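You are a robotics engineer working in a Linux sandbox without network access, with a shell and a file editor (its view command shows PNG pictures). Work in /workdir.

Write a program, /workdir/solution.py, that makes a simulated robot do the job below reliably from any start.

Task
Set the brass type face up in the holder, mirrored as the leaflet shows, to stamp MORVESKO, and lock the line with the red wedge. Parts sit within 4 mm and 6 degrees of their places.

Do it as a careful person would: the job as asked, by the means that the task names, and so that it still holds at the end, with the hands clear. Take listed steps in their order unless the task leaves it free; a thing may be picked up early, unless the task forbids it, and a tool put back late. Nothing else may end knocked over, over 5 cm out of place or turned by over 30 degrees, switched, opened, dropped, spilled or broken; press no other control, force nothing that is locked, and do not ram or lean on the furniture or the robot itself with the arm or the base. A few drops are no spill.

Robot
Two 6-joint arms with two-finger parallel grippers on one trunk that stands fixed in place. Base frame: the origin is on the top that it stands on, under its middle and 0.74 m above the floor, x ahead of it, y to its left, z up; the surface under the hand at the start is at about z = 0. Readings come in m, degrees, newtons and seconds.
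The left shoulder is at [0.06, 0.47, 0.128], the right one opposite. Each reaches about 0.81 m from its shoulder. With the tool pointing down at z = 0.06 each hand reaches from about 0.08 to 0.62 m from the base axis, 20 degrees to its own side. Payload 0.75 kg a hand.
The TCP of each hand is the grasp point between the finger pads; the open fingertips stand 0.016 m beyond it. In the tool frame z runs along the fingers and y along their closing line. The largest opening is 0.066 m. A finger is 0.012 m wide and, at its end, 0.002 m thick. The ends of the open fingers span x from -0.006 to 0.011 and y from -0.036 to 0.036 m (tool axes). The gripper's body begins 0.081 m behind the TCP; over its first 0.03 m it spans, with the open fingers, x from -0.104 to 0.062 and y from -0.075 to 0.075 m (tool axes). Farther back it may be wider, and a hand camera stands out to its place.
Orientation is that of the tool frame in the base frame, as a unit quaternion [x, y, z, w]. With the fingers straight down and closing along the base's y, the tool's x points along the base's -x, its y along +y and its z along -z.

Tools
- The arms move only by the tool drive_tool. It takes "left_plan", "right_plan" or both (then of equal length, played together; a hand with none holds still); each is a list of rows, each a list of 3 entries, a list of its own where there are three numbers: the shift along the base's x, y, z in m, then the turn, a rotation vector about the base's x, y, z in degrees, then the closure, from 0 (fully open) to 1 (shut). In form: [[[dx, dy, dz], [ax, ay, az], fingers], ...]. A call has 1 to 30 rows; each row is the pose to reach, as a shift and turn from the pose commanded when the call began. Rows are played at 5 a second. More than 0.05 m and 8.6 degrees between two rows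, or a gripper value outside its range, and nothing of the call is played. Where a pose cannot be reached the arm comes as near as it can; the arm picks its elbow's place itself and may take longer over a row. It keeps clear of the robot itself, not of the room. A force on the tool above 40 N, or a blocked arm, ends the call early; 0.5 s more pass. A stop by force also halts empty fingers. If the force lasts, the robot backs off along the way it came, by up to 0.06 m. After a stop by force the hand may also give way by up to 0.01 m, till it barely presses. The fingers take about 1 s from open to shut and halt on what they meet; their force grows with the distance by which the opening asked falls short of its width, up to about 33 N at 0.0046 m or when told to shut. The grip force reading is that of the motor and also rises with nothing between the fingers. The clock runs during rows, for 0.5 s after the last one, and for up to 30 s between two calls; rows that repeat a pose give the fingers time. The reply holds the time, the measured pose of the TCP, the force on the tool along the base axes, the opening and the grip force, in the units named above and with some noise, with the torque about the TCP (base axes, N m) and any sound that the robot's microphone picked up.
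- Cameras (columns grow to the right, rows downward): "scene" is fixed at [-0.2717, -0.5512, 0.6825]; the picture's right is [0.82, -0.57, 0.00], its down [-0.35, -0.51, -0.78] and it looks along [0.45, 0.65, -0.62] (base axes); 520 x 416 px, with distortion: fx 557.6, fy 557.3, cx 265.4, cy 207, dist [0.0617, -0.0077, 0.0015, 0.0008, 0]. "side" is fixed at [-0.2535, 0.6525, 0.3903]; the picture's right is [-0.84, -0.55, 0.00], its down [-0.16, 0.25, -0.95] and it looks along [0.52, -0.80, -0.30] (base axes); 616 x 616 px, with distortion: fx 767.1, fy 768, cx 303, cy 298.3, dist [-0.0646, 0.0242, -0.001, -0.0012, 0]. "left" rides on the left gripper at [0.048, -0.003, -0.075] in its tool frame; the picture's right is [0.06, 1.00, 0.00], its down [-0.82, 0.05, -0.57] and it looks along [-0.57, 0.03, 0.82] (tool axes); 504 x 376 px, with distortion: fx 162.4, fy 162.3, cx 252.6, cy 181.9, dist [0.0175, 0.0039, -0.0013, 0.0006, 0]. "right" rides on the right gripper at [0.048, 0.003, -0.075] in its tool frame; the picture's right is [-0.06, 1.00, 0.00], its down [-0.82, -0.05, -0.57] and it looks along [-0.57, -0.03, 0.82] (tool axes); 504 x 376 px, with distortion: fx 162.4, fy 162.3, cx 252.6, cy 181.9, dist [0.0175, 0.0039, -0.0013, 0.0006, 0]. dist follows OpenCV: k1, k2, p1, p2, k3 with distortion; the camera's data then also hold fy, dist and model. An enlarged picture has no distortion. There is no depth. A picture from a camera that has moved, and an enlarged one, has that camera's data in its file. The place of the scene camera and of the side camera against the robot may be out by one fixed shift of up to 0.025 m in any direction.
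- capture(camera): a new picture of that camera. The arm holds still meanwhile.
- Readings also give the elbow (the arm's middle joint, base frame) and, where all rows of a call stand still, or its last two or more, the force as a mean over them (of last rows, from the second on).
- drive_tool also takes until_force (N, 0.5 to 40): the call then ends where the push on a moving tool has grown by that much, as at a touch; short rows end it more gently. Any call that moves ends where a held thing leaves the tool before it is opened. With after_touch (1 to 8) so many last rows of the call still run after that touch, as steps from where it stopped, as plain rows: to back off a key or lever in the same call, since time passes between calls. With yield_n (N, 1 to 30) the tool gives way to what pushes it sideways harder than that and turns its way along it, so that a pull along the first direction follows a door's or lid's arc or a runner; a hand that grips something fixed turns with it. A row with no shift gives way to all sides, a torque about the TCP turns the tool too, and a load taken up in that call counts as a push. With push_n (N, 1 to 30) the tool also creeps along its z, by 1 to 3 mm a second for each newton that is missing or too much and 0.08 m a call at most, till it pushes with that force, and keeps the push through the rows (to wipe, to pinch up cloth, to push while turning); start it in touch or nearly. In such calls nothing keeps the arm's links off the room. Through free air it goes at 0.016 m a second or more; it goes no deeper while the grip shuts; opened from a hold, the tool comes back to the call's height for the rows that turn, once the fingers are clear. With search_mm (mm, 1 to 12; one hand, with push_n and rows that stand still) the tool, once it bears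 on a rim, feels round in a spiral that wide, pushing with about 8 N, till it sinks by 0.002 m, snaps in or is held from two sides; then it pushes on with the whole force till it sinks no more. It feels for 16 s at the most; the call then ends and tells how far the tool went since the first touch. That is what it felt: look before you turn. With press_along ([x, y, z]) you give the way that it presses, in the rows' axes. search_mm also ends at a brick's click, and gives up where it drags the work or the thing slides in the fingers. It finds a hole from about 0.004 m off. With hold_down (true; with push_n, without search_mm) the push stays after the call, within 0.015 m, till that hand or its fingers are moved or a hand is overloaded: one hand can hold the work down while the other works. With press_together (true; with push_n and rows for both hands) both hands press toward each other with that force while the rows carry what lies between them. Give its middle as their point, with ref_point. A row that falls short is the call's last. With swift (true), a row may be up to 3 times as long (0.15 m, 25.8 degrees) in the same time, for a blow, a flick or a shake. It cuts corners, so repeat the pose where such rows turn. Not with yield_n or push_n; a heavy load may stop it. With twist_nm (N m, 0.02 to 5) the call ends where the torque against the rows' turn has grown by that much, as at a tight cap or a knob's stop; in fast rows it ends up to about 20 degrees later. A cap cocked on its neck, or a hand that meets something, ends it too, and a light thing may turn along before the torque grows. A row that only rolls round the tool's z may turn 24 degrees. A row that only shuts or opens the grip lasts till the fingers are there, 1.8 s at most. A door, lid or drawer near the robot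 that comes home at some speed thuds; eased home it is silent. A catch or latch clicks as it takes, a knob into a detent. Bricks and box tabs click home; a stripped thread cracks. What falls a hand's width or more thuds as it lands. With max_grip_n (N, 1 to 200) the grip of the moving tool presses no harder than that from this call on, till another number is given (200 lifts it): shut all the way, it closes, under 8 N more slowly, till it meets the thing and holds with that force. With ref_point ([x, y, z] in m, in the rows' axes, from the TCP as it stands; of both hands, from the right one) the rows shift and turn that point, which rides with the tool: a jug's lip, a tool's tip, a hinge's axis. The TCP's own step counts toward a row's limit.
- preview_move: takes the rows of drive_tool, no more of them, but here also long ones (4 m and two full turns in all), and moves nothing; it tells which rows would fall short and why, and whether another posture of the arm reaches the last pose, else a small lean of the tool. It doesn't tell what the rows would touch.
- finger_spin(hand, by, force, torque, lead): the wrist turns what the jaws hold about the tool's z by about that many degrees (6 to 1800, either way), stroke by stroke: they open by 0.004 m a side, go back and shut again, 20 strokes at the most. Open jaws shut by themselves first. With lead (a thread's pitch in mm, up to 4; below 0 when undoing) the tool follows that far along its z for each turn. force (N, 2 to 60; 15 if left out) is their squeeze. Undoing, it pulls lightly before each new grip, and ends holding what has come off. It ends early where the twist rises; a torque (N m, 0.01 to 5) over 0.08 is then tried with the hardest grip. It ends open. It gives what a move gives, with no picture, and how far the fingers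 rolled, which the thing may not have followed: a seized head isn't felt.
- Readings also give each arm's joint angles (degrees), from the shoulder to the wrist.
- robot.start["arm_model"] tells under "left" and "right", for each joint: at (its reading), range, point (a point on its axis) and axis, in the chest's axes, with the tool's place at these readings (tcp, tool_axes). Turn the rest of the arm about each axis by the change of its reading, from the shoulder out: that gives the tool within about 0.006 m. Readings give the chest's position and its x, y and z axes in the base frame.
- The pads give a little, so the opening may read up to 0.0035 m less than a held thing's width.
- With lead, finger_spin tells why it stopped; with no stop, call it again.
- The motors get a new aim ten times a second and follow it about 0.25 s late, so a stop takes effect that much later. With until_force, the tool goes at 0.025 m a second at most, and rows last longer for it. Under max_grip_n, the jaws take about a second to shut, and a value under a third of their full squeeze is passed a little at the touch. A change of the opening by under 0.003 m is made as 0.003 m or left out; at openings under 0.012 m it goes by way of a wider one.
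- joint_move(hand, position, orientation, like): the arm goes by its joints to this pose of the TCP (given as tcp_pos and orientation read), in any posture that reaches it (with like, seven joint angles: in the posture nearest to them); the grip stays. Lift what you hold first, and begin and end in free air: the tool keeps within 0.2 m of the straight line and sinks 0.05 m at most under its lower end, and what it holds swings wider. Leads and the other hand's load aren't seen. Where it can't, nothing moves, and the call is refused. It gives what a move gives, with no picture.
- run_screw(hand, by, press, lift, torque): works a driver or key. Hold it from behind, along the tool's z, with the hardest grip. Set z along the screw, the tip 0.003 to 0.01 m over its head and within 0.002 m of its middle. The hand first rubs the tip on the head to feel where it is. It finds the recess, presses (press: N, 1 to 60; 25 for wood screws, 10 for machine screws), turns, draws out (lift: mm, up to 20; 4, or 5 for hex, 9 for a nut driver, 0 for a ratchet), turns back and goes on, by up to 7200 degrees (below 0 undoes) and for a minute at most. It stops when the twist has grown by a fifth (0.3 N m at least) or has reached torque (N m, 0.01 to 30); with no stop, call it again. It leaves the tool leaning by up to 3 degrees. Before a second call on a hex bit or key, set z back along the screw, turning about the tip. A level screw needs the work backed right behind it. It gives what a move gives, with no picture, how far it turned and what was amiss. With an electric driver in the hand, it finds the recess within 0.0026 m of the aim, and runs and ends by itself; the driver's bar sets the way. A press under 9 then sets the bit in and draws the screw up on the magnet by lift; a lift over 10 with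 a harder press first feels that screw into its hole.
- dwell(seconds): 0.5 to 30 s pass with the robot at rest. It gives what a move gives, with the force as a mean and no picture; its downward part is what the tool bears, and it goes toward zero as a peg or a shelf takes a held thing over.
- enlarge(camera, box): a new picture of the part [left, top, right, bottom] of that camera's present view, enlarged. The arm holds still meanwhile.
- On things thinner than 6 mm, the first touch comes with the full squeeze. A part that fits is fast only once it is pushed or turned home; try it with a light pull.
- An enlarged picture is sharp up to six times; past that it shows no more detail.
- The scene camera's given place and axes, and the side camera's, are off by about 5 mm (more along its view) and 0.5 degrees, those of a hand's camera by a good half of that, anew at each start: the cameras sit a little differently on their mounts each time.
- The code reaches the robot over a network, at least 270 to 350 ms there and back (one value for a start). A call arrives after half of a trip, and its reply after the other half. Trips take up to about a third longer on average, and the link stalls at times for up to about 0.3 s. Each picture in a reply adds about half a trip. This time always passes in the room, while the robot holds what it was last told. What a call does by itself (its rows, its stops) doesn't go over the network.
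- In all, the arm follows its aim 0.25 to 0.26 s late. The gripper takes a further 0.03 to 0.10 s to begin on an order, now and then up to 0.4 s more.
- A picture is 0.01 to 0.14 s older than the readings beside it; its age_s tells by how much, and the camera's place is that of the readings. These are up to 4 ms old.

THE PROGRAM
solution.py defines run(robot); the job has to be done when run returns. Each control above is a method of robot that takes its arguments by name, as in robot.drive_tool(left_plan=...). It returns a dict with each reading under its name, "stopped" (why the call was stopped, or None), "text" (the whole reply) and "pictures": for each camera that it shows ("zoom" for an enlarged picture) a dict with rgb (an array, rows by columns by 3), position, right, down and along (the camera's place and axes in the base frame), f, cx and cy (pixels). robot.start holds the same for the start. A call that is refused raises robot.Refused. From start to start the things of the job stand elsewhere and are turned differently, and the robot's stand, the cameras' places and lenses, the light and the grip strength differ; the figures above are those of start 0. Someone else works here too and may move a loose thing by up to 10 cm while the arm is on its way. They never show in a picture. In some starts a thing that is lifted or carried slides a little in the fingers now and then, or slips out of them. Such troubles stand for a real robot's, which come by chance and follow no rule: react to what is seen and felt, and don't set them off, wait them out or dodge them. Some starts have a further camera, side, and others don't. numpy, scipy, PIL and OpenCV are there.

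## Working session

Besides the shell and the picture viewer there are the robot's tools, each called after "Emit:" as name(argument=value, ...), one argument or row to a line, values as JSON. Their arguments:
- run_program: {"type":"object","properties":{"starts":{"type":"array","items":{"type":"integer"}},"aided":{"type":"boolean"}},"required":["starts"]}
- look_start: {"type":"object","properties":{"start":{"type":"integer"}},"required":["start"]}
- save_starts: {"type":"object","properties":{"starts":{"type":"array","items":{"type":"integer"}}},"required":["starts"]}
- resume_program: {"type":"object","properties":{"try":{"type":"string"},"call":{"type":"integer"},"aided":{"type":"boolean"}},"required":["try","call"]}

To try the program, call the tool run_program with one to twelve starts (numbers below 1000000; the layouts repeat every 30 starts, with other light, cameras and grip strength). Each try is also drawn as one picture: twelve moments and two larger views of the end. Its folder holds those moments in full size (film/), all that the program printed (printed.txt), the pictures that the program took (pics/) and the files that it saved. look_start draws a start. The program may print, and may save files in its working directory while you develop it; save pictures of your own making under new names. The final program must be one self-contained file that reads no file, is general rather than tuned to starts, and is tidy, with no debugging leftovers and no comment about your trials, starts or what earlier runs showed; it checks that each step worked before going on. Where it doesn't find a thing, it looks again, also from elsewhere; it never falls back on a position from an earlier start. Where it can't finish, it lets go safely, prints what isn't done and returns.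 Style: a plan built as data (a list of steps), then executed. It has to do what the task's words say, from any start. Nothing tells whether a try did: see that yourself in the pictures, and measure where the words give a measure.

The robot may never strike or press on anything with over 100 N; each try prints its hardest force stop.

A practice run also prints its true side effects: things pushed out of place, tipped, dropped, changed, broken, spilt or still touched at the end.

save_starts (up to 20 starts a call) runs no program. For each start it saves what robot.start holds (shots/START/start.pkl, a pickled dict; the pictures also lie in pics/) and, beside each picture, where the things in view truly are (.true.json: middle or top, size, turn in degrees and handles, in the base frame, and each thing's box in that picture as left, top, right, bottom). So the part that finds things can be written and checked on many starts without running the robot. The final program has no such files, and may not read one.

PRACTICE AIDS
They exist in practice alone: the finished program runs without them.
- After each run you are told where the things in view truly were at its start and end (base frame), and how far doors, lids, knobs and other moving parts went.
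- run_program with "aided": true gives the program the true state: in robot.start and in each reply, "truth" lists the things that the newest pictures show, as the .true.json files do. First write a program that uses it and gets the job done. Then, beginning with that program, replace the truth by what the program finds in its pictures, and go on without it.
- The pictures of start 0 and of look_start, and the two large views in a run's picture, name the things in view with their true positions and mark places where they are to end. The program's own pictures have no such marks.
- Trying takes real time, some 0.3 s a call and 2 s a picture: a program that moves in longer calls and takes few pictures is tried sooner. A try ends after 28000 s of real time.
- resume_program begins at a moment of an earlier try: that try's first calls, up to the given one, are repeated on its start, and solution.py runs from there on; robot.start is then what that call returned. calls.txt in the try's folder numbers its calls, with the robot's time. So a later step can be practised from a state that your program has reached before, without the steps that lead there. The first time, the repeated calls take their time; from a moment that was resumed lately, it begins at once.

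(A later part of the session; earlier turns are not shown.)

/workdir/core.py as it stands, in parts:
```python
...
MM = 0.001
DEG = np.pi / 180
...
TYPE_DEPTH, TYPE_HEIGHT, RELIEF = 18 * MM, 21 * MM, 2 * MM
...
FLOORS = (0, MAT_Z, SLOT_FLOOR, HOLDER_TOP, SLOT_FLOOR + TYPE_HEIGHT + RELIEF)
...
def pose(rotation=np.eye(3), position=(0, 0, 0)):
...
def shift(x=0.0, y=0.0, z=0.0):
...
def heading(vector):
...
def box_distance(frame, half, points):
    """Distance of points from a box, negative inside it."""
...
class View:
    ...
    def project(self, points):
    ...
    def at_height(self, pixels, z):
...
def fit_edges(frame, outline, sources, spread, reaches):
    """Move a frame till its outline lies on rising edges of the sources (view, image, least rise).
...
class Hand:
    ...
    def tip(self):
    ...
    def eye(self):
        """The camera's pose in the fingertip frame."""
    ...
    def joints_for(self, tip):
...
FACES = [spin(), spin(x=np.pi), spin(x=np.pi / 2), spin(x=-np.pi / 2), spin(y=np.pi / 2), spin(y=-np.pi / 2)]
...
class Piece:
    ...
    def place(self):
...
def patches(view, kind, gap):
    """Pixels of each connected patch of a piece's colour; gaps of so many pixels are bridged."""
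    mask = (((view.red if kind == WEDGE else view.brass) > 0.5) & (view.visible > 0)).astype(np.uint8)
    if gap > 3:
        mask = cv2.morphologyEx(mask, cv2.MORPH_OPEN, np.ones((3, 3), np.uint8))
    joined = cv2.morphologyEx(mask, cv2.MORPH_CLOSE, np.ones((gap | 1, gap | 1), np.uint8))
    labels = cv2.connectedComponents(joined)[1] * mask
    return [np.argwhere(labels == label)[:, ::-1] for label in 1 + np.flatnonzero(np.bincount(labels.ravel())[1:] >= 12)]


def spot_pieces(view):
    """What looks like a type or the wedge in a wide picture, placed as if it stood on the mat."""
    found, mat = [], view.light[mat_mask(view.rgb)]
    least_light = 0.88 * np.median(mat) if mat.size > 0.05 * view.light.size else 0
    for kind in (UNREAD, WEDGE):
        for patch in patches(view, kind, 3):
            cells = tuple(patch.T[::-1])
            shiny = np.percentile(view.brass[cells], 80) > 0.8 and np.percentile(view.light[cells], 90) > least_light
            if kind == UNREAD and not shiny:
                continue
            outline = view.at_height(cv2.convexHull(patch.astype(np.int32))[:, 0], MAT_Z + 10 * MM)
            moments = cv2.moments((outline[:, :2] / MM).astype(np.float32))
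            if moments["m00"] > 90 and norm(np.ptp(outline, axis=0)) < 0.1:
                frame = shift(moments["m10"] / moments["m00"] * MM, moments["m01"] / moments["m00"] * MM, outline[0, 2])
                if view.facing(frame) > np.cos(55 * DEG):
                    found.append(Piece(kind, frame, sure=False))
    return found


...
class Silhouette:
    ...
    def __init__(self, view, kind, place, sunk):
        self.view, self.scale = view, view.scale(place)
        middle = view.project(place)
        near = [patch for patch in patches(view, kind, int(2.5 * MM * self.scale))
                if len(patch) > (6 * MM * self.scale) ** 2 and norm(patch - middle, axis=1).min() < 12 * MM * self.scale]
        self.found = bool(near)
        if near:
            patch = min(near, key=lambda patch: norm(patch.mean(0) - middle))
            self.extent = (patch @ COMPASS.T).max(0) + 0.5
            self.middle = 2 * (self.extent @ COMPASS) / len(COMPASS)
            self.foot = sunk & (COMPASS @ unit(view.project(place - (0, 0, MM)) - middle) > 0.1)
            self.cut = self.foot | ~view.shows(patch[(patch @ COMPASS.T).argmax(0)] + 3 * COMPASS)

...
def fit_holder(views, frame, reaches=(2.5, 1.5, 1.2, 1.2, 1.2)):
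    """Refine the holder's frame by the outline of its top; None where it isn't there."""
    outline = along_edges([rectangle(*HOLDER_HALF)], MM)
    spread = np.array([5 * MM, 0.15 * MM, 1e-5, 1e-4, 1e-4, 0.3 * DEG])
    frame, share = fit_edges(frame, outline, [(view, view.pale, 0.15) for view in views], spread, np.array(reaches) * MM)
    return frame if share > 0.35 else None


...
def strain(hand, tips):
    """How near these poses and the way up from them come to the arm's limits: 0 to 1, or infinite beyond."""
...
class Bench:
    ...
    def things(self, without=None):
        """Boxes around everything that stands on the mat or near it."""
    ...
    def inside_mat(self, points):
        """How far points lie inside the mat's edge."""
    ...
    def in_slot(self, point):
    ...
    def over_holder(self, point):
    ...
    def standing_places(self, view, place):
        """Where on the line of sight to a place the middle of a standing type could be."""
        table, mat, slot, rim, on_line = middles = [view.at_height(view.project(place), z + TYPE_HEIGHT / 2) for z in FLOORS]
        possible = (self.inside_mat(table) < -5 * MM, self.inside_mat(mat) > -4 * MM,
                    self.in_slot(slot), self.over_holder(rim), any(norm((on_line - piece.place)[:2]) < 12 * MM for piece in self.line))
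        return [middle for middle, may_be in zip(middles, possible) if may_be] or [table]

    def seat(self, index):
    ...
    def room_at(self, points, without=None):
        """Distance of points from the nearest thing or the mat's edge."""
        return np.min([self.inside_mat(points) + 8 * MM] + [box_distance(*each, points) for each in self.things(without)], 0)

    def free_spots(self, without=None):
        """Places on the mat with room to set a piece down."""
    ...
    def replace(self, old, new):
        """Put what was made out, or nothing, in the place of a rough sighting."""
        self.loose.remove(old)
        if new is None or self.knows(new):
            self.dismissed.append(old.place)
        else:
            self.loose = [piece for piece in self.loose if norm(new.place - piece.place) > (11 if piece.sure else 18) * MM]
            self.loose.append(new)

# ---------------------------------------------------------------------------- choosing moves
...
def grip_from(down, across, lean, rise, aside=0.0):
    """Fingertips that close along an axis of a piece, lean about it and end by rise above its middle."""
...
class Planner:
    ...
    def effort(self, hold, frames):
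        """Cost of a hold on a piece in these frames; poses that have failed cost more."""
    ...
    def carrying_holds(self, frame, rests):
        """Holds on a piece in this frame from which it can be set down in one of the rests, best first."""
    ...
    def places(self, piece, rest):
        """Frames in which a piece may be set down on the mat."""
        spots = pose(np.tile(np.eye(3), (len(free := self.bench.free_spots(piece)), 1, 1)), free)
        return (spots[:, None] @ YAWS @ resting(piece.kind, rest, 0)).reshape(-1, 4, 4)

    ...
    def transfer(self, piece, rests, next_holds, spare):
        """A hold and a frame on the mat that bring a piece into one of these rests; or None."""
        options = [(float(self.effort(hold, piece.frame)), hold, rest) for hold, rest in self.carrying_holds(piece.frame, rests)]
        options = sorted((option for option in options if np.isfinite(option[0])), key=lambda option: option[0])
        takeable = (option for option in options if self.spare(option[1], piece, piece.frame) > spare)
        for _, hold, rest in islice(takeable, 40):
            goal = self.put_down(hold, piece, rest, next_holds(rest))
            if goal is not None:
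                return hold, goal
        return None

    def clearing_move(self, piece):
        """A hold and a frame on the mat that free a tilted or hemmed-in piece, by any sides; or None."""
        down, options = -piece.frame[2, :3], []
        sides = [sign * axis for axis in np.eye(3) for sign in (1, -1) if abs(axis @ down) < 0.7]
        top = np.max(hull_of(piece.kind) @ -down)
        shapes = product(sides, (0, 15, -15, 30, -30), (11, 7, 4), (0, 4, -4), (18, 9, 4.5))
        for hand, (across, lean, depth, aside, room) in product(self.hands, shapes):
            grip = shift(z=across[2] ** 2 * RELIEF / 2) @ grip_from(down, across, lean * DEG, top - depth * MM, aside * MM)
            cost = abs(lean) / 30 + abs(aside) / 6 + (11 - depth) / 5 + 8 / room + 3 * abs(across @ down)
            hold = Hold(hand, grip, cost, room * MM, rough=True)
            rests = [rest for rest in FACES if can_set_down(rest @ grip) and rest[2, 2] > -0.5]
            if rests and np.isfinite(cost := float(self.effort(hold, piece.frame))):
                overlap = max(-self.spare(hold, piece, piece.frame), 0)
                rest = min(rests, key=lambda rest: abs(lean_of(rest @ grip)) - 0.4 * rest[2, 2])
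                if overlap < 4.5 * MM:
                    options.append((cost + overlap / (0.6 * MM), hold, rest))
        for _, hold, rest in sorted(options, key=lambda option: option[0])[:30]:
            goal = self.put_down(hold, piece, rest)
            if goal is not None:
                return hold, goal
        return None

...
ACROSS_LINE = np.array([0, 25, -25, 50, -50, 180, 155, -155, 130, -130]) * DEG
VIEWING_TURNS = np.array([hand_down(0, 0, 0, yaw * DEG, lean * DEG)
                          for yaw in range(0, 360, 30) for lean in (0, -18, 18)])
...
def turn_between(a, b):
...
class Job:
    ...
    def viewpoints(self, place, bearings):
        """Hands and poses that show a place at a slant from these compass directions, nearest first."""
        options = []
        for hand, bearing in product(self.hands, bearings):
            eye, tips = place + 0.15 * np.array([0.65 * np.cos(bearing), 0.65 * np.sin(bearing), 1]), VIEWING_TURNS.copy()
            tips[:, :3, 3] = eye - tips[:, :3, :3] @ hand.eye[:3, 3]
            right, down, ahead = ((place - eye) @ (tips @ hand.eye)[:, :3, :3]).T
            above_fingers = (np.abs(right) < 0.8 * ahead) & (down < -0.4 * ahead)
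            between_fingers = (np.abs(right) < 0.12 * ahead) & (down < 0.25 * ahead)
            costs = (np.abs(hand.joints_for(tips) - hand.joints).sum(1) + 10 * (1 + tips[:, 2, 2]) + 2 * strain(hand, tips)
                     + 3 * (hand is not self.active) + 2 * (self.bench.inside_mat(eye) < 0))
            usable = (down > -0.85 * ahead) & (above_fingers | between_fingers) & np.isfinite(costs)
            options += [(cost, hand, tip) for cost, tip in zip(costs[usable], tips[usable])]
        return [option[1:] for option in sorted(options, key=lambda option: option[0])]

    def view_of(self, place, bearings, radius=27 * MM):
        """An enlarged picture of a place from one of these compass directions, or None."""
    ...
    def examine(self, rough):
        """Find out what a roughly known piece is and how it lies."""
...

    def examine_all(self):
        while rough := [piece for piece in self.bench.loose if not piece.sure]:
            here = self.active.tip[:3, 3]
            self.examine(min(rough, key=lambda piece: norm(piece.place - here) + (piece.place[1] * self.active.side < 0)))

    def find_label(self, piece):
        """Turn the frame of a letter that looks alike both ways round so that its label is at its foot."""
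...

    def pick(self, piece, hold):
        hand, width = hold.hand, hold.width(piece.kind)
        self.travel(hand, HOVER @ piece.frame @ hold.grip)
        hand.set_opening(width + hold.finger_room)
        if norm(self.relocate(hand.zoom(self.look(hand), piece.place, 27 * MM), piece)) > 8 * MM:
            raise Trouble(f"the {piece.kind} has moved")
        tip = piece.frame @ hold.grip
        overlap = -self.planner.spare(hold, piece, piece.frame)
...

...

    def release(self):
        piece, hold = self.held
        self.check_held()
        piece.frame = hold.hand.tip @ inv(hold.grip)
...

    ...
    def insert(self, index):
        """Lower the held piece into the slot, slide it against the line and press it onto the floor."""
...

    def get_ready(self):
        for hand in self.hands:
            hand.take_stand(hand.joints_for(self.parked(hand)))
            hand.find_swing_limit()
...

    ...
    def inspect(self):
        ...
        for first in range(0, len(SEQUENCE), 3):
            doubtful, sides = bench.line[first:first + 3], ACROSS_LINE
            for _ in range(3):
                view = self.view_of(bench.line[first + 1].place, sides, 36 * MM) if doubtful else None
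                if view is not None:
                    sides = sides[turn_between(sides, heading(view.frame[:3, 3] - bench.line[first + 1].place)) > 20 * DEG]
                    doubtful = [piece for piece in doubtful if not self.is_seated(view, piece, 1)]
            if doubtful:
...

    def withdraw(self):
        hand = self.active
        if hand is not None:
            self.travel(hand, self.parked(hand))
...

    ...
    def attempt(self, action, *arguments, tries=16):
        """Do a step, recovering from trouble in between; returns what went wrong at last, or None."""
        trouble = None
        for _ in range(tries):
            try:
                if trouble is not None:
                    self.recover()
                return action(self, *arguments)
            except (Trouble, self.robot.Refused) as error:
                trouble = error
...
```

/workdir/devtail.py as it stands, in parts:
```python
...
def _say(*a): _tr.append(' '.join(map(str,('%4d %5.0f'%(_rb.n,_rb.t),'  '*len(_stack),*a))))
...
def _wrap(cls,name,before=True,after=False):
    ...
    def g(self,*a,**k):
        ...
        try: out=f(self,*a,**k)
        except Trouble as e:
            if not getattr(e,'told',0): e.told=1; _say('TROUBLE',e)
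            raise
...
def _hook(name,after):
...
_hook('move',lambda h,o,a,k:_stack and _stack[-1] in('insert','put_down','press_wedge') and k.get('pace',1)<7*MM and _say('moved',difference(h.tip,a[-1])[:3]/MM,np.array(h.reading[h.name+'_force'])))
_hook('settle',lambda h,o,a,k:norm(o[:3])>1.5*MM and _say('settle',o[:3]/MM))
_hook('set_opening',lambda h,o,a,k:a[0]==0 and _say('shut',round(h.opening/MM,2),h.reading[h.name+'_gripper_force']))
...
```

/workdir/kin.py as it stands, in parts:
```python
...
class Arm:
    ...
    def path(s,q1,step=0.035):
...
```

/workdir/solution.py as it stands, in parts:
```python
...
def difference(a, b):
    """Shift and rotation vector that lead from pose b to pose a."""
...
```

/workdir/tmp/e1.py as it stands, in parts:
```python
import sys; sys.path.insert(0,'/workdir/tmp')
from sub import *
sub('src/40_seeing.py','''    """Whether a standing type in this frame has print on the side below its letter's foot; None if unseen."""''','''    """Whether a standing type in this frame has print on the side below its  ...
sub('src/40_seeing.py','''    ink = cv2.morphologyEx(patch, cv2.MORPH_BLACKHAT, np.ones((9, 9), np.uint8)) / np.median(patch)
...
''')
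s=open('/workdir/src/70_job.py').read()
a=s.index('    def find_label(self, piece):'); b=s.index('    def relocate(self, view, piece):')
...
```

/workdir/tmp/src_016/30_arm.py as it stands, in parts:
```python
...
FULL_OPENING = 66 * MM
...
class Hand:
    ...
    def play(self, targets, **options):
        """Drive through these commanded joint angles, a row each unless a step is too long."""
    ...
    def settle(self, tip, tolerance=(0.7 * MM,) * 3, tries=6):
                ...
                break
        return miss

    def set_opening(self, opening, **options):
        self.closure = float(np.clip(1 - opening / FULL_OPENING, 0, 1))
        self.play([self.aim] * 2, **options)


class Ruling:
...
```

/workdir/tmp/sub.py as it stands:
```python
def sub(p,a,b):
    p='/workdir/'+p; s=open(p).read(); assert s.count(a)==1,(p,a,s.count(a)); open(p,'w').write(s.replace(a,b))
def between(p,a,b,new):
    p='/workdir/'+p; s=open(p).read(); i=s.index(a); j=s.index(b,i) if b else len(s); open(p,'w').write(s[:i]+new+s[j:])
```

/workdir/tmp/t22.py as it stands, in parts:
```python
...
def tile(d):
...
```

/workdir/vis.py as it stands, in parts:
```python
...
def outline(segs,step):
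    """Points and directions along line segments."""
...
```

```bash
cd /workdir; cat > tmp/e2.py <<'E'
import sys; sys.path.insert(0,'/workdir/tmp')
from sub import *
S='src/40_seeing.py'
sub(S,'''    return [np.argwhere(labels == label)[:, ::-1] for label in 1 + np.flatnonzero(np.bincount(labels.ravel())[1:] >= 12)]
''','''    large = 1 + np.flatnonzero(np.bincount(labels.ravel())[1:] >= 12)
    return [np.argwhere(labels == label)[:, ::-1] for label in large]
''')
sub(S,'''                frame = shift(moments["m10"] / moments["m00"] * MM, moments["m01"] / moments["m00"] * MM, outline[0, 2])
''','''                frame = shift(*np.array([moments["m10"], moments["m01"]]) / moments["m00"] * MM, outline[0, 2])
''')
sub(S,'''        near = [patch for patch in patches(view, kind, int(2.5 * MM * self.scale))
                if len(patch) > (6 * MM * self.scale) ** 2 and norm(patch - middle, axis=1).min() < 12 * MM * self.scale]
''','''        millimetre = MM * self.scale
        near = [patch for patch in patches(view, kind, int(2.5 * millimetre))
                if len(patch) > (6 * millimetre) ** 2 and norm(patch - middle, axis=1).min() < 12 * millimetre]
''')
sub(S,'''    frame, share = fit_edges(frame, outline, [(view, view.pale, 0.15) for view in views], spread, np.array(reaches) * MM)
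''','''    sources = [(view, view.pale, 0.15) for view in views]
    frame, share = fit_edges(frame, outline, sources, spread, np.array(reaches) * MM)
''')
R='src/50_room.py'
sub(R,'''        table, mat, slot, rim, on_line = middles = [view.at_height(view.project(place), z + TYPE_HEIGHT / 2) for z in FLOORS]
        possible = (self.inside_mat(table) < -5 * MM, self.inside_mat(mat) > -4 * MM,
                    self.in_slot(slot), self.over_holder(rim), any(norm((on_line - piece.place)[:2]) < 12 * MM for piece in self.line))
''','''        middles = [view.at_height(view.project(place), z + TYPE_HEIGHT / 2) for z in FLOORS]
        table, mat, slot, rim, on_line = middles
        possible = (self.inside_mat(table) < -5 * MM, self.inside_mat(mat) > -4 * MM, self.in_slot(slot),
                    self.over_holder(rim), any(norm((on_line - piece.place)[:2]) < 12 * MM for piece in self.line))
''')
sub(R,'''        return np.min([self.inside_mat(points) + 8 * MM] + [box_distance(*each, points) for each in self.things(without)], 0)
''','''        distances = [box_distance(*each, points) for each in self.things(without)]
        return np.min([self.inside_mat(points) + 8 * MM, *distances], 0)
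''')
sub(R,'''            self.loose = [piece for piece in self.loose if norm(new.place - piece.place) > (11 if piece.sure else 18) * MM]
            self.loose.append(new)
''','''            others = [piece for piece in self.loose if norm(new.place - piece.place) > (11 if piece.sure else 18) * MM]
            self.loose = [*others, new]
''')
P='src/60_plans.py'
sub(P,'''        options = [(float(self.effort(hold, piece.frame)), hold, rest) for hold, rest in self.carrying_holds(piece.frame, rests)]
''','''        options = [(float(self.effort(hold, piece.frame)), hold, rest)
                   for hold, rest in self.carrying_holds(piece.frame, rests)]
''')
sub(P,'''            grip = shift(z=across[2] ** 2 * RELIEF / 2) @ grip_from(down, across, lean * DEG, top - depth * MM, aside * MM)
''','''            middle = shift(z=across[2] ** 2 * RELIEF / 2)
            grip = middle @ grip_from(down, across, lean * DEG, top - depth * MM, aside * MM)
''')
sub(P,'''        spots = pose(np.tile(np.eye(3), (len(free := self.bench.free_spots(piece)), 1, 1)), free)
''','''        free = self.bench.free_spots(piece)
        spots = pose(np.tile(np.eye(3), (len(free), 1, 1)), free)
''')
sub(P,'''            move = ((hold, None) if hold else None) \\
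                or self.transfer(piece, standing, lambda rest: setting[:12], spare) \\
                or self.transfer(piece, FACES[2:], standing_up, spare) \\
                or self.transfer(piece, standing, lambda rest: (), spare)
            if move:
''','''            if hold is not None:
                return hold, None
            move = (self.transfer(piece, standing, lambda rest: setting[:12], spare)
                    or self.transfer(piece, FACES[2:], standing_up, spare)
                    or self.transfer(piece, standing, lambda rest: (), spare))
            if move is not None:
''')
J='src/70_job.py'
sub(J,'''            eye, tips = place + 0.15 * np.array([0.65 * np.cos(bearing), 0.65 * np.sin(bearing), 1]), VIEWING_TURNS.copy()
''','''            eye = place + 0.15 * np.array([0.65 * np.cos(bearing), 0.65 * np.sin(bearing), 1])
            tips = VIEWING_TURNS.copy()
''')
sub(J,'''            costs = (np.abs(hand.joints_for(tips) - hand.joints).sum(1) + 10 * (1 + tips[:, 2, 2]) + 2 * strain(hand, tips)
                     + 3 * (hand is not self.active) + 2 * (self.bench.inside_mat(eye) < 0))
''','''            costs = (np.abs(hand.joints_for(tips) - hand.joints).sum(1) + 10 * (1 + tips[:, 2, 2])
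                     + 2 * strain(hand, tips) + 3 * (hand is not self.active) + 2 * (self.bench.inside_mat(eye) < 0))
''')
sub(J,'''    def examine_all(self):
        while rough := [piece for piece in self.bench.loose if not piece.sure]:
            here = self.active.tip[:3, 3]
            self.examine(min(rough, key=lambda piece: norm(piece.place - here) + (piece.place[1] * self.active.side < 0)))
''','''    def examine_all(self):
        """Examine every roughly known piece, those on the working hand's side first."""
        while rough := [piece for piece in self.bench.loose if not piece.sure]:
            here, side = self.active.tip[:3, 3], self.active.side
            self.examine(min(rough, key=lambda piece: norm(piece.place - here) + (piece.place[1] * side < 0)))
''')
sub(J,'''            doubtful, sides = bench.line[first:first + 3], ACROSS_LINE
            for _ in range(3):
                view = self.view_of(bench.line[first + 1].place, sides, 36 * MM) if doubtful else None
                if view is not None:
                    sides = sides[turn_between(sides, heading(view.frame[:3, 3] - bench.line[first + 1].place)) > 20 * DEG]
''','''            doubtful, middle, sides = bench.line[first:first + 3], bench.line[first + 1].place, ACROSS_LINE
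            for _ in range(3):
                view = self.view_of(middle, sides, 36 * MM) if doubtful else None
                if view is not None:
                    sides = sides[turn_between(sides, heading(view.frame[:3, 3] - middle)) > 20 * DEG]
''')
sub(J,'''    def pick(self, piece, hold):
''','''    def pick(self, piece, hold):
        """Measure a piece from just above it, take it and lift it."""
''')
sub(J,'''    def release(self):
''','''    def release(self):
        """Open the fingers a little and draw them straight up."""
''')
sub(J,'''    def get_ready(self):
''','''    def get_ready(self):
        """Put both arms at their own sides, and learn how far they may swing."""
''')
sub(J,'''    def withdraw(self):
''','''    def withdraw(self):
        """Take the working hand away from the bench and open it."""
''')
sub(J,'''        """Do a step, recovering from trouble in between; returns what went wrong at last, or None."""
''','''        """Do a step, recovering from trouble in between; returns what went wrong at last, or None.

        A fit or a choice that has nothing to go on raises ValueError, which counts as trouble too.
        """
''')
sub(J,'''            except (Trouble, self.robot.Refused) as error:''','''            except (Trouble, ValueError, self.robot.Refused) as error:''')
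E
python tmp/e2.py; ./build.sh; awk 'length>120{print FILENAME":"FNR": "length}' src/*.py
python - <<'E'
import ast,re,collections
s=open('/workdir/core.py').read(); t=ast.parse(s)
words=collections.Counter(re.findall(r'[A-Za-z_]\w*',s))
for n in ast.walk(t):
    if isinstance(n,(ast.FunctionDef,ast.ClassDef)) and words[n.name]<2: print('unused def',n.name)
    if isinstance(n,ast.Name) and isinstance(n.ctx,ast.Store) and words[n.id]<2: print('unused',n.id)
    if isinstance(n,ast.alias) and words[n.asname or n.name]<2: print('import',n.name)
    if isinstance(n,ast.FunctionDef):
        loads={x.id for x in ast.walk(n) if isinstance(x,ast.Name) and isinstance(x.ctx,ast.Load)}
        for x in ast.walk(n):
            if isinstance(x,ast.Name) and isinstance(x.ctx,ast.Store) and x.id not in loads and x.id!='_': print('local',n.name,x.id)
            if isinstance(x,ast.arg) and x.arg not in loads and x.arg!='self': print('arg',n.name,x.arg)
E
grep -n "settle(" core.py; grep -n "set_opening(" core.py | head -30; cat build.sh
```

```text
650:    def settle(self, tip, tolerance=(0.7 * MM,) * 3, tries=6):
1719:        hand.settle(shift(*up * 19 * MM) @ tip)
1726:            hand.settle(tip, (1.2 * MM, 1.2 * MM, 0.8 * MM), tries=2)
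1762:        hold.hand.settle(shift(z=8 * MM) @ tip, (1.5 * MM,) * 3)
1796:        hold.hand.settle(shift(z=15 * MM) @ entry, (0.4 * MM, MM, MM))
1975:        hand.settle(shift(z=8 * MM) @ tip, (MM, MM, 1.5 * MM))
659:    def set_opening(self, opening, **options):
1581:            hand.set_opening(FULL_OPENING)
1711:        hand.set_opening(width + hold.finger_room)
1727:        hand.set_opening(0)
1730:            hand.set_opening(max(width, hand.opening) + FINGER_ROOM)
1748:        hold.hand.set_opening(hold.hand.opening + MM + FINGER_ROOM)
1974:        hand.set_opening(0)
2006:            hand.set_opening(FULL_OPENING)
2017:            hand.set_opening(hand.opening + FINGER_ROOM)
#!/bin/sh
cd /workdir; cat src/*.py > core.py
if [ "$1" = final ]; then cp core.py solution.py; else cat core.py devtail.py > solution.py; fi
python -c "import solution"
```

```bash
cd /workdir; cat > tmp/e3.py <<'E'
import sys; sys.path.insert(0,'/workdir/tmp')
from sub import *
A='src/30_arm.py'
sub(A,'''                break
        return miss

    def set_opening(self, opening, **options):
        self.closure = float(np.clip(1 - opening / FULL_OPENING, 0, 1))
        self.play([self.aim] * 2, **options)
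''','''                return

    def set_opening(self, opening):
        self.closure = float(np.clip(1 - opening / FULL_OPENING, 0, 1))
        self.play([self.aim] * 2)
''')
sub('devtail.py',"""_hook('settle',lambda h,o,a,k:norm(o[:3])>1.5*MM and _say('settle',o[:3]/MM))""","""_hook('settle',lambda h,o,a,k:norm((o:=difference(h.tip,a[0]))[:3])>1.5*MM and _say('settle',o[:3]/MM))""")
sub('devtail.py',"""        except Trouble as e:
            if not getattr(e,'told',0): e.told=1; _say('TROUBLE',e)""","""        except (Trouble,ValueError) as e:
            if not getattr(e,'told',0): e.told=1; _say('TROUBLE',e if isinstance(e,Trouble) else _tb.format_exc())""")
E
python tmp/e3.py; ./build.sh; grep -n "^INJECT" solution.py; rm -rf runs/00* runs/01[0-2]_*
```

```text
2135:INJECT=0
```

Emit:
run_program(
  starts=[44,45,46,47,48,49,50,51,52,53,54,55],
)

```text
start 44: the program ran to its end; ended at 1034 s after 662 calls; force stops 0; side effects: none; picture: runs/017_start44/film.png
truly, at the start (base frame, m): brass type middle [0.143, 0.089, 0.024], turned -166.0 degrees; brass type middle [0.236, 0.26, 0.024], turned -10.0 degrees; brass type middle [0.305, -0.178, 0.024], turned 58.0 degrees; brass type middle [0.225, -0.268, 0.024], turned -13.0 degrees; brass type middle [0.279, 0.138, 0.024], turned -156.0 degrees; brass type middle [0.198, -0.345, 0.024], turned -14.0 degrees; brass type middle [0.277, 0.178, 0.024], turned 109.0 degrees; brass type middle [0.248, -0.197, 0.024], turned -38.0 degrees; locking wedge middle [0.126, -0.341, 0.022], turned 106.0 degrees; foil type leaflet middle [0.489, -0.053, 0.133], turned -95.0 degrees; spare type middle [0.238, 0.216, 0.024], turned -90.0 degrees; spare type middle [0.168, -0.168, 0.024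], turned -90.0 degrees; spare type middle [0.168, 0.164, 0.024], turned -90.0 degrees; foil type board middle [0.226, -0.028, 0.01], turned -90.0 degrees; foil type holder middle [0.224, -0.028, 0.024], turned -90.0 degrees
truly, at the end (base frame, m): brass type middle [0.171, -0.093, 0.036], turned -90.0 degrees; brass type middle [0.172, 0.017, 0.036], turned -90.0 degrees; brass type middle [0.171, -0.059, 0.036], turned -90.0 degrees; brass type middle [0.172, -0.043, 0.036], turned -90.0 degrees; brass type middle [0.172, -0.029, 0.036], turned -90.0 degrees; brass type middle [0.171, -0.015, 0.036], turned -90.0 degrees; brass type middle [0.172, 0.0, 0.036], turned -90.0 degrees; brass type middle [0.171, -0.075, 0.036], turned -90.0 degrees; locking wedge middle [0.172, 0.036, 0.034], turned -90.0 degrees; spare type middle [0.238, 0.216, 0.024], turned -90.0 degrees; beeswax tin middle [0.556, 0.532, 0.025], turned -75.0 degrees; spare type middle [0.168, -0.168, 0.024], turned -90.0 degrees; spare type middle [0.168, 0.164, 0.024], turned -90.0 degrees; waxed thread cone middle [0.566, -0.608, 0.064], turned 40.0 degrees
troubles 2 time 1034 origin [251.7 362.9] calls 662 real 1331 cpu 30

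start 45: the program ran to its end; ended at 764 s after 478 calls; force stops 0; side effects: none; picture: runs/017_start45/film.png
truly, at the start (base frame, m): brass type middle [0.379, 0.262, 0.024], turned 134.0 degrees; brass type middle [0.211, 0.185, 0.024], turned 149.0 degrees; brass type middle [0.438, -0.03, 0.024], turned -119.0 degrees; brass type middle [0.365, -0.347, 0.024], turned 50.0 degrees; brass type middle [0.355, 0.129, 0.024], turned 57.0 degrees; brass type middle [0.365, -0.287, 0.024], turned -80.0 degrees; brass type middle [0.399, 0.172, 0.024], turned -118.0 degrees; brass type middle [0.415, -0.151, 0.024], turned -29.0 degrees; locking wedge middle [0.302, -0.313, 0.022], turned -28.0 degrees; spare type middle [0.338, 0.216, 0.024], turned -90.0 degrees; spare type middle [0.268, -0.168, 0.024], turned -90.0 degrees; spare type middle [0.268, 0.164, 0.024], turned -90.0 degrees; foil type holder middle [0.324, -0.028, 0.024], turned -90.0 degrees; foil type board middle [0.326, -0.028, 0.01], turned -90.0 degrees; foil type leaflet middle [0.574, -0.116, 0.133], turned -91.0 degrees
truly, at the end (base frame, m): brass type middle [0.272, -0.093, 0.036], turned -90.0 degrees; brass type middle [0.272, 0.016, 0.036], turned -90.0 degrees; brass type middle [0.272, -0.059, 0.036], turned -90.0 degrees; brass type middle [0.272, -0.044, 0.036], turned -90.0 degrees; brass type middle [0.272, -0.029, 0.036], turned -90.0 degrees; brass type middle [0.271, -0.015, 0.036], turned -90.0 degrees; brass type middle [0.272, 0.0, 0.036], turned -90.0 degrees; brass type middle [0.272, -0.075, 0.036], turned -90.0 degrees; locking wedge middle [0.272, 0.036, 0.034], turned 90.0 degrees; spare type middle [0.338, 0.216, 0.024], turned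 -90.0 degrees; spare type middle [0.268, -0.168, 0.024], turned -90.0 degrees; spare type middle [0.268, 0.164, 0.024], turned -90.0 degrees
troubles 1 time 764 origin [290.7 308.6] calls 478 real 1070 cpu 21

start 46: the program ran to its end; ended at 1061 s after 674 calls; force stops 0; side effects: none; picture: runs/017_start46/film.png
truly, at the start (base frame, m): brass type middle [0.142, 0.167, 0.024], turned -56.0 degrees; brass type middle [0.121, -0.106, 0.024], turned -152.0 degrees; brass type middle [0.329, -0.004, 0.024], turned 92.0 degrees; brass type middle [0.137, -0.253, 0.024], turned 136.0 degrees; brass type middle [0.269, 0.145, 0.024], turned -58.0 degrees; brass type middle [0.276, -0.289, 0.024], turned 81.0 degrees; brass type middle [0.313, 0.159, 0.024], turned -173.0 degrees; brass type middle [0.211, 0.161, 0.024], turned 161.0 degrees; locking wedge middle [0.316, -0.257, 0.022], turned -98.0 degrees; spare type middle [0.238, 0.266, 0.024], turned -90.0 degrees; foil type leaflet middle [0.472, 0.043, 0.133], turned -91.0 degrees; spare type middle [0.168, -0.118, 0.024], turned -90.0 degrees; spare type middle [0.168, 0.214, 0.024], turned -90.0 degrees; foil type board middle [0.226, 0.022, 0.01], turned -90.0 degrees; foil type holder middle [0.224, 0.022, 0.024], turned -90.0 degrees
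truly, at the end (base frame, m): brass type middle [0.171, -0.044, 0.036], turned -90.0 degrees; brass type middle [0.172, -0.026, 0.036], turned -90.0 degrees; brass type middle [0.172, -0.01, 0.036], turned -90.0 degrees; brass type middle [0.171, 0.006, 0.036], turned -90.0 degrees; brass type middle [0.172, 0.021, 0.036], turned -90.0 degrees; brass type middle [0.172, 0.034, 0.036], turned -90.0 degrees; brass type middle [0.172, 0.049, 0.036], turned -90.0 degrees; brass type middle [0.172, 0.066, 0.036], turned -90.0 degrees; locking wedge middle [0.172, 0.084, 0.034], turned -90.0 degrees; spare type middle [0.238, 0.266, 0.024], turned -90.0 degrees; spare type middle [0.168, 0.214, 0.024], turned -90.0 degrees; waxed thread cone middle [0.566, -0.558, 0.064], turned 40.0 degrees; beeswax tin middle [0.556, 0.582, 0.025], turned -75.0 degrees; spare type middle [0.168, -0.118, 0.024], turned -90.0 degrees
troubles 1 time 1061 origin [249.3 362.3] calls 674 real 1394 cpu 31

start 47: the program ran to its end; ended at 1033 s after 655 calls; force stops 0; side effects: none; picture: runs/017_start47/film.png
truly, at the start (base frame, m): brass type middle [0.265, 0.142, 0.024], turned 127.0 degrees; brass type middle [0.18, 0.202, 0.009], turned 68.0 degrees; brass type middle [0.425, 0.015, 0.024], turned 138.0 degrees; brass type middle [0.272, -0.217, 0.024], turned -113.0 degrees; brass type middle [0.422, 0.17, 0.024], turned -140.0 degrees; brass type middle [0.177, -0.282, 0.007], turned -119.0 degrees; brass type middle [0.349, 0.133, 0.024], turned 176.0 degrees; brass type middle [0.403, -0.122, 0.024], turned 26.0 degrees; locking wedge middle [0.232, -0.09, 0.022], turned 127.0 degrees; spare type middle [0.338, 0.266, 0.024], turned -90.0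 degrees; spare type middle [0.268, 0.214, 0.024], turned -90.0 degrees; foil type holder middle [0.324, 0.022, 0.024], turned -90.0 degrees; spare type middle [0.268, -0.118, 0.024], turned -90.0 degrees; foil type board middle [0.326, 0.022, 0.01], turned -90.0 degrees; foil type leaflet middle [0.601, 0.114, 0.133], turned -86.0 degrees
truly, at the end (base frame, m): brass type middle [0.272, -0.044, 0.036], turned -90.0 degrees; brass type middle [0.272, 0.065, 0.036], turned -90.0 degrees; brass type middle [0.272, -0.01, 0.036], turned -90.0 degrees; brass type middle [0.271, 0.006, 0.036], turned -90.0 degrees; brass type middle [0.272, 0.021, 0.036], turned -90.0 degrees; brass type middle [0.272, 0.034, 0.036], turned -90.0 degrees; brass type middle [0.272, 0.049, 0.036], turned -90.0 degrees; brass type middle [0.271, -0.026, 0.036], turned -90.0 degrees; locking wedge middle [0.272, 0.084, 0.034], turned -90.0 degrees; spare type middle [0.338, 0.266, 0.024], turned -90.0 degrees; spare type middle [0.268, 0.214, 0.024], turned -90.0 degrees; spare type middle [0.268, -0.118, 0.024], turned -90.0 degrees; waxed thread cone middle [0.666, -0.558, 0.064], turned 40.0 degrees
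troubles 0 time 1033 origin [246.5 363.9] calls 655 real 1289 cpu 31

start 48: the program ran to its end; ended at 1450 s after 936 calls; force stops 0; side effects: none; picture: runs/017_start48/film.png
truly, at the start (base frame, m): brass type middle [0.19, 0.146, 0.016], turned -142.0 degrees; brass type middle [0.18, 0.203, 0.009], turned -100.0 degrees; brass type middle [0.41, -0.116, 0.024], turned 50.0 degrees; brass type middle [0.182, -0.168, 0.008], turned 79.0 degrees; brass type middle [0.322, 0.225, 0.024], turned 41.0 degrees; brass type middle [0.417, -0.243, 0.024], turned -157.0 degrees; brass type middle [0.422, 0.064, 0.024], turned 161.0 degrees; brass type middle [0.335, -0.088, 0.024], turned -79.0 degrees; locking wedge middle [0.409, -0.278, 0.022], turned -83.0 degrees; spare type middle [0.338, 0.266, 0.024], turned -90.0 degrees; spare type middle [0.268, -0.118, 0.024], turned -90.0 degrees; spare type middle [0.268, 0.214, 0.024], turned -90.0 degrees; foil type holder middle [0.324, 0.022, 0.024], turned -90.0 degrees; foil type board middle [0.326, 0.022, 0.01], turned -90.0 degrees; foil type leaflet middle [0.594, 0.011, 0.133], turned -83.0 degrees
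truly, at the end (base frame, m): brass type middle [0.272, -0.044, 0.036], turned -90.0 degrees; brass type middle [0.272, 0.065, 0.036], turned -90.0 degrees; brass type middle [0.271, -0.01, 0.036], turned -90.0 degrees; brass type middle [0.271, 0.006, 0.036], turned -90.0 degrees; brass type middle [0.271, 0.021, 0.036], turned -90.0 degrees; brass type middle [0.271, 0.034, 0.036], turned -90.0 degrees; brass type middle [0.271, 0.049, 0.036], turned -90.0 degrees; brass type middle [0.271, -0.026, 0.036], turned -90.0 degrees; locking wedge middle [0.271, 0.084, 0.034], turned -90.0 degrees; spare type middle [0.338, 0.266, 0.024], turned -90.0 degrees; spare type middle [0.268, 0.214, 0.024], turned -90.0 degrees; spare type middle [0.268, -0.118, 0.024], turned -90.0 degrees; waxed thread cone middle [0.666, -0.558, 0.064], turned 40.0 degrees; beeswax tin middle [0.656, 0.582, 0.025], turned -75.0 degrees
troubles 0 time 1450 origin [288.2 359.4] calls 936 real 1808 cpu 50

start 49: the program ran to its end; ended at 1280 s after 713 calls; force stops 0; side effects: none; picture: runs/017_start49/film.png
truly, at the start (base frame, m): brass type middle [0.336, 0.215, 0.024], turned 15.0 degrees; brass type middle [0.218, 0.273, 0.024], turned -94.0 degrees; brass type middle [0.384, -0.153, 0.024], turned 90.0 degrees; brass type middle [0.16, -0.207, 0.024], turned 92.0 degrees; brass type middle [0.377, 0.124, 0.024], turned -24.0 degrees; brass type middle [0.215, -0.39, 0.009], turned 173.0 degrees; brass type middle [0.383, 0.012, 0.024], turned 107.0 degrees; brass type middle [0.28, 0.087, 0.024], turned -125.0 degrees; locking wedge middle [0.351, -0.254, 0.022], turned 25.0 degrees; spare type middle [0.288, 0.216, 0.024], turned -90.0 degrees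; spare type middle [0.218, 0.164, 0.024], turned -90.0 degrees; spare type middle [0.218, -0.168, 0.024], turned -90.0 degrees; foil type holder middle [0.274, -0.028, 0.024], turned -90.0 degrees; foil type board middle [0.276, -0.028, 0.01], turned -90.0 degrees; foil type leaflet middle [0.545, -0.032, 0.133], turned -85.0 degrees
truly, at the end (base frame, m): brass type middle [0.222, -0.093, 0.036], turned -90.0 degrees; brass type middle [0.218, 0.273, 0.024], turned -94.0 degrees; brass type middle [0.221, -0.059, 0.036], turned -90.0 degrees; brass type middle [0.221, -0.044, 0.036], turned -90.0 degrees; brass type middle [0.221, -0.028, 0.036], turned -90.0 degrees; brass type middle [0.215, -0.39, 0.009], turned 173.0 degrees; brass type middle [0.383, 0.012, 0.024], turned 107.0 degrees; brass type middle [0.222, -0.075, 0.036], turned -90.0 degrees; locking wedge middle [0.351, -0.254, 0.022], turned 25.0 degrees; spare type middle [0.288, 0.216, 0.024], turned -90.0 degrees; spare type middle [0.218, -0.168, 0.024], turned -90.0 degrees; spare type middle [0.218, 0.164, 0.024], turned -90.0 degrees; beeswax tin middle [0.606, 0.532, 0.025], turned -75.0 degrees; waxed thread cone middle [0.616, -0.608, 0.064], turned 40.0 degrees
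Stopped because a pose was out of reach. Not done: set the S; set the K; set the O; put in the wedge; push the wedge home; check the spare types; inspect the line; take the hands clear
troubles 16 time 1280 origin [250.  362.5] calls 713 real 1489 cpu 46

start 50: the program ran to its end; ended at 1035 s after 663 calls; force stops 0; side effects: none; picture: runs/017_start50/film.png
truly, at the start (base frame, m): brass type middle [0.347, 0.215, 0.024], turned 170.0 degrees; brass type middle [0.189, 0.087, 0.024], turned 96.0 degrees; brass type middle [0.327, -0.158, 0.024], turned -157.0 degrees; brass type middle [0.191, -0.227, 0.024], turned 81.0 degrees; brass type middle [0.283, 0.125, 0.024], turned 171.0 degrees; brass type middle [0.306, -0.349, 0.024], turned -106.0 degrees; brass type middle [0.333, 0.141, 0.024], turned 86.0 degrees; brass type middle [0.364, -0.156, 0.024], turned 110.0 degrees; locking wedge middle [0.298, -0.291, 0.022], turned -56.0 degrees; spare type middle [0.218, -0.168, 0.024], turned -90.0 degrees; foil type holder middle [0.274, -0.028, 0.024], turned -90.0 degrees; foil type board middle [0.276, -0.028, 0.01], turned -90.0 degrees; foil type leaflet middle [0.533, 0.086, 0.133], turned -92.0 degrees; spare type middle [0.288, 0.216, 0.024], turned -90.0 degrees; spare type middle [0.218, 0.164, 0.024], turned -90.0 degrees
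truly, at the end (base frame, m): brass type middle [0.222, -0.093, 0.036], turned -90.0 degrees; brass type middle [0.221, -0.075, 0.036], turned -90.0 degrees; brass type middle [0.222, -0.059, 0.036], turned -90.0 degrees; brass type middle [0.221, -0.043, 0.036], turned -90.0 degrees; brass type middle [0.221, -0.029, 0.036], turned -90.0 degrees; brass type middle [0.221, -0.015, 0.036], turned -90.0 degrees; brass type middle [0.221, 0.0, 0.036], turned -90.0 degrees; brass type middle [0.221, 0.016, 0.036], turned -90.0 degrees; locking wedge middle [0.222, 0.036, 0.034], turned 90.0 degrees; spare type middle [0.288, 0.216, 0.024], turned -90.0 degrees; spare type middle [0.218, -0.168, 0.024], turned -90.0 degrees; spare type middle [0.218, 0.164, 0.024], turned -90.0 degrees; waxed thread cone middle [0.616, -0.608, 0.064], turned 40.0 degrees
troubles 1 time 1035 origin [245.7 354.4] calls 663 real 1312 cpu 30

start 51: the program ran to its end; ended at 790 s after 472 calls; force stops 0; side effects: none; picture: runs/017_start51/film.png
truly, at the start (base frame, m): brass type middle [0.233, 0.262, 0.024], turned -7.0 degrees; brass type middle [0.198, 0.206, 0.024], turned 166.0 degrees; brass type middle [0.276, -0.206, 0.024], turned -166.0 degrees; brass type middle [0.172, -0.326, 0.024], turned 162.0 degrees; brass type middle [0.326, 0.136, 0.024], turned -19.0 degrees; brass type middle [0.343, -0.254, 0.024], turned 168.0 degrees; brass type middle [0.276, -0.165, 0.024], turned -159.0 degrees; brass type middle [0.381, -0.048, 0.024], turned 6.0 degrees; locking wedge middle [0.189, -0.28, 0.022], turned 8.0 degrees; spare type middle [0.288, 0.216, 0.024], turned -90.0 degrees; spare type middle [0.218, 0.164, 0.024], turned -90.0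 degrees; spare type middle [0.218, -0.168, 0.024], turned -90.0 degrees; foil type holder middle [0.274, -0.028, 0.024], turned -90.0 degrees; foil type board middle [0.276, -0.028, 0.01], turned -90.0 degrees; foil type leaflet middle [0.563, 0.006, 0.133], turned -91.0 degrees
truly, at the end (base frame, m): brass type middle [0.221, -0.093, 0.036], turned -90.0 degrees; brass type middle [0.222, 0.016, 0.036], turned -90.0 degrees; brass type middle [0.221, -0.059, 0.036], turned -90.0 degrees; brass type middle [0.222, -0.043, 0.036], turned -90.0 degrees; brass type middle [0.222, -0.029, 0.036], turned -90.0 degrees; brass type middle [0.222, -0.015, 0.036], turned -90.0 degrees; brass type middle [0.222, 0.0, 0.036], turned -90.0 degrees; brass type middle [0.221, -0.075, 0.036], turned -90.0 degrees; locking wedge middle [0.221, 0.036, 0.034], turned 90.0 degrees; spare type middle [0.288, 0.216, 0.024], turned -90.0 degrees; spare type middle [0.218, 0.164, 0.024], turned -90.0 degrees; spare type middle [0.218, -0.168, 0.024], turned -90.0 degrees; beeswax tin middle [0.606, 0.532, 0.025], turned -75.0 degrees; waxed thread cone middle [0.616, -0.608, 0.064], turned 40.0 degrees
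troubles 0 time 790 origin [237.4 366. ] calls 472 real 1065 cpu 22

start 52: the program ran to its end; ended at 808 s after 509 calls; force stops 0; side effects: none; picture: runs/017_start52/film.png
truly, at the start (base frame, m): brass type middle [0.287, 0.072, 0.024], turned -145.0 degrees; brass type middle [0.34, 0.235, 0.024], turned 86.0 degrees; brass type middle [0.422, -0.286, 0.024], turned -74.0 degrees; brass type middle [0.279, -0.288, 0.024], turned -70.0 degrees; brass type middle [0.4, 0.09, 0.024], turned -179.0 degrees; brass type middle [0.223, -0.198, 0.024], turned 61.0 degrees; brass type middle [0.423, -0.083, 0.024], turned 161.0 degrees; brass type middle [0.366, -0.198, 0.024], turned 31.0 degrees; locking wedge middle [0.437, -0.331, 0.022], turned -40.0 degrees; spare type middle [0.268, 0.114, 0.024], turned -90.0 degrees; foil type holder middle [0.324, -0.078, 0.024], turned -90.0 degrees; spare type middle [0.338, 0.166, 0.024], turned -90.0 degrees; foil type board middle [0.326, -0.078, 0.01], turned -90.0 degrees; spare type middle [0.268, -0.218, 0.024], turned -90.0 degrees; foil type leaflet middle [0.569, -0.039, 0.133], turned -90.0 degrees
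truly, at the end (base frame, m): brass type middle [0.271, -0.143, 0.036], turned -90.0 degrees; brass type middle [0.271, -0.034, 0.036], turned -90.0 degrees; brass type middle [0.271, -0.109, 0.036], turned -90.0 degrees; brass type middle [0.271, -0.093, 0.036], turned -90.0 degrees; brass type middle [0.271, -0.079, 0.036], turned -90.0 degrees; brass type middle [0.271, -0.065, 0.036], turned -90.0 degrees; brass type middle [0.271, -0.05, 0.036], turned -90.0 degrees; brass type middle [0.271, -0.125, 0.036], turned -90.0 degrees; locking wedge middle [0.271, -0.015, 0.034], turned -90.0 degrees; spare type middle [0.268, -0.218, 0.024], turned -90.0 degrees; spare type middle [0.338, 0.166, 0.024], turned -90.0 degrees; spare type middle [0.268, 0.114, 0.024], turned -90.0 degrees; foil type holder middle [0.324, -0.078, 0.024], turned -90.0 degrees; foil type board middle [0.326, -0.078, 0.01], turned -90.0 degrees; beeswax tin middle [0.656, 0.482, 0.025], turned -75.0 degrees
troubles 0 time 808 origin [298.5 362.5] calls 509 real 1084 cpu 22

start 53: the program ran to its end; ended at 740 s after 469 calls; force stops 0; side effects: none; picture: runs/017_start53/film.png
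truly, at the start (base frame, m): brass type middle [0.249, 0.241, 0.024], turned 159.0 degrees; brass type middle [0.231, 0.035, 0.024], turned 29.0 degrees; brass type middle [0.425, -0.202, 0.024], turned 70.0 degrees; brass type middle [0.225, -0.365, 0.024], turned -90.0 degrees; brass type middle [0.405, 0.116, 0.024], turned 88.0 degrees; brass type middle [0.255, -0.386, 0.024], turned -170.0 degrees; brass type middle [0.43, -0.158, 0.024], turned -84.0 degrees; brass type middle [0.399, -0.271, 0.024], turned 129.0 degrees; locking wedge middle [0.392, -0.314, 0.022], turned 155.0 degrees; spare type middle [0.268, -0.218, 0.024], turned -90.0 degrees; foil type holder middle [0.324, -0.078, 0.024], turned -90.0 degrees; spare type middle [0.268, 0.114, 0.024], turned -90.0 degrees; spare type middle [0.338, 0.166, 0.024], turned -90.0 degrees; foil type board middle [0.326, -0.078, 0.01], turned -90.0 degrees; foil type leaflet middle [0.591, -0.011, 0.133], turned -98.0 degrees
truly, at the end (base frame, m): brass type middle [0.271, -0.143, 0.036], turned -90.0 degrees; brass type middle [0.271, -0.034, 0.036], turned -90.0 degrees; brass type middle [0.271, -0.109, 0.036], turned -90.0 degrees; brass type middle [0.271, -0.093, 0.036], turned -90.0 degrees; brass type middle [0.271, -0.079, 0.036], turned -90.0 degrees; brass type middle [0.271, -0.065, 0.036], turned -90.0 degrees; brass type middle [0.272, -0.05, 0.036], turned -90.0 degrees; brass type middle [0.271, -0.125, 0.036], turned -90.0 degrees; locking wedge middle [0.272, -0.013, 0.034], turned -90.0 degrees; spare type middle [0.268, -0.218, 0.024], turned -90.0 degrees; spare type middle [0.338, 0.166, 0.024], turned -90.0 degrees; spare type middle [0.268, 0.114, 0.024], turned -90.0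 degrees; foil type holder middle [0.324, -0.078, 0.024], turned -90.0 degrees; foil type board middle [0.326, -0.078, 0.01], turned -90.0 degrees
troubles 0 time 740 origin [246.8 361.6] calls 469 real 1014 cpu 20

start 54: the program ran to its end; ended at 1749 s after 1013 calls; force stops 0; side effects: none; picture: runs/017_start54/film.png
truly, at the start (base frame, m): brass type middle [0.174, 0.244, 0.024], turned 144.0 degrees; brass type middle [0.353, 0.247, 0.024], turned -72.0 degrees; brass type middle [0.348, -0.137, 0.024], turned 159.0 degrees; brass type middle [0.305, -0.288, 0.024], turned -121.0 degrees; brass type middle [0.275, 0.166, 0.024], turned 12.0 degrees; brass type middle [0.127, -0.073, 0.007], turned 0.0 degrees; brass type middle [0.372, 0.02, 0.024], turned 109.0 degrees; brass type middle [0.287, -0.18, 0.024], turned 116.0 degrees; locking wedge middle [0.133, -0.152, 0.009], turned -121.0 degrees; spare type middle [0.218, -0.118, 0.024], turned -90.0 degrees; spare type middle [0.218, 0.214, 0.024], turned -90.0 degrees; spare type middle [0.288, 0.266, 0.024], turned -90.0 degrees; foil type holder middle [0.274, 0.022, 0.024], turned -90.0 degrees; foil type board middle [0.276, 0.022, 0.01], turned -90.0 degrees; foil type leaflet middle [0.541, -0.001, 0.133], turned -88.0 degrees
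truly, at the end (base frame, m): brass type middle [0.221, -0.043, 0.036], turned -90.0 degrees; brass type middle [0.221, 0.066, 0.036], turned -90.0 degrees; brass type middle [0.221, -0.009, 0.036], turned -90.0 degrees; brass type middle [0.221, 0.006, 0.036], turned -90.0 degrees; brass type middle [0.221, 0.021, 0.036], turned -90.0 degrees; brass type middle [0.221, 0.035, 0.036], turned -90.0 degrees; brass type middle [0.221, 0.05, 0.036], turned -90.0 degrees; brass type middle [0.221, -0.025, 0.036], turned -90.0 degrees; locking wedge middle [0.221, 0.085, 0.034], turned 90.0 degrees; spare type middle [0.288, 0.266, 0.024], turned -90.0 degrees; spare type middle [0.218, 0.214, 0.024], turned -90.0 degrees; spare type middle [0.218, -0.118, 0.024], turned -90.0 degrees; waxed thread cone middle [0.616, -0.558, 0.064], turned 40.0 degrees; beeswax tin middle [0.606, 0.582, 0.025], turned -75.0 degrees
troubles 4 time 1749 origin [246.6 363.9] calls 1013 real 2102 cpu 55

start 55: the program ran to its end; ended at 784 s after 509 calls; force stops 0; side effects: none; picture: runs/017_start55/film.png
truly, at the start (base frame, m): brass type middle [0.157, 0.122, 0.024], turned 112.0 degrees; brass type middle [0.234, 0.266, 0.024], turned 174.0 degrees; brass type middle [0.35, -0.112, 0.024], turned 150.0 degrees; brass type middle [0.174, -0.285, 0.024], turned 144.0 degrees; brass type middle [0.371, 0.188, 0.024], turned -173.0 degrees; brass type middle [0.276, -0.313, 0.024], turned 28.0 degrees; brass type middle [0.262, 0.203, 0.024], turned 163.0 degrees; brass type middle [0.37, -0.149, 0.024], turned -165.0 degrees; locking wedge middle [0.358, -0.283, 0.022], turned -135.0 degrees; spare type middle [0.218, 0.214, 0.024], turned -90.0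 degrees; spare type middle [0.288, 0.266, 0.024], turned -90.0 degrees; spare type middle [0.218, -0.118, 0.024], turned -90.0 degrees; foil type holder middle [0.274, 0.022, 0.024], turned -90.0 degrees; foil type board middle [0.276, 0.022, 0.01], turned -90.0 degrees; foil type leaflet middle [0.533, 0.018, 0.133], turned -84.0 degrees
truly, at the end (base frame, m): brass type middle [0.221, -0.043, 0.036], turned -90.0 degrees; brass type middle [0.221, 0.066, 0.036], turned -90.0 degrees; brass type middle [0.221, -0.009, 0.036], turned -90.0 degrees; brass type middle [0.221, 0.006, 0.036], turned -90.0 degrees; brass type middle [0.221, 0.021, 0.036], turned -90.0 degrees; brass type middle [0.221, 0.035, 0.036], turned -90.0 degrees; brass type middle [0.221, 0.05, 0.036], turned -90.0 degrees; brass type middle [0.221, -0.025, 0.036], turned -90.0 degrees; locking wedge middle [0.221, 0.085, 0.034], turned -90.0 degrees; spare type middle [0.288, 0.266, 0.024], turned -90.0 degrees; spare type middle [0.218, 0.214, 0.024], turned -90.0 degrees; spare type middle [0.218, -0.118, 0.024], turned -90.0 degrees; waxed thread cone middle [0.616, -0.558, 0.064], turned 40.0 degrees
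troubles 1 time 784 origin [255.3 372.4] calls 509 real 1069 cpu 22
```

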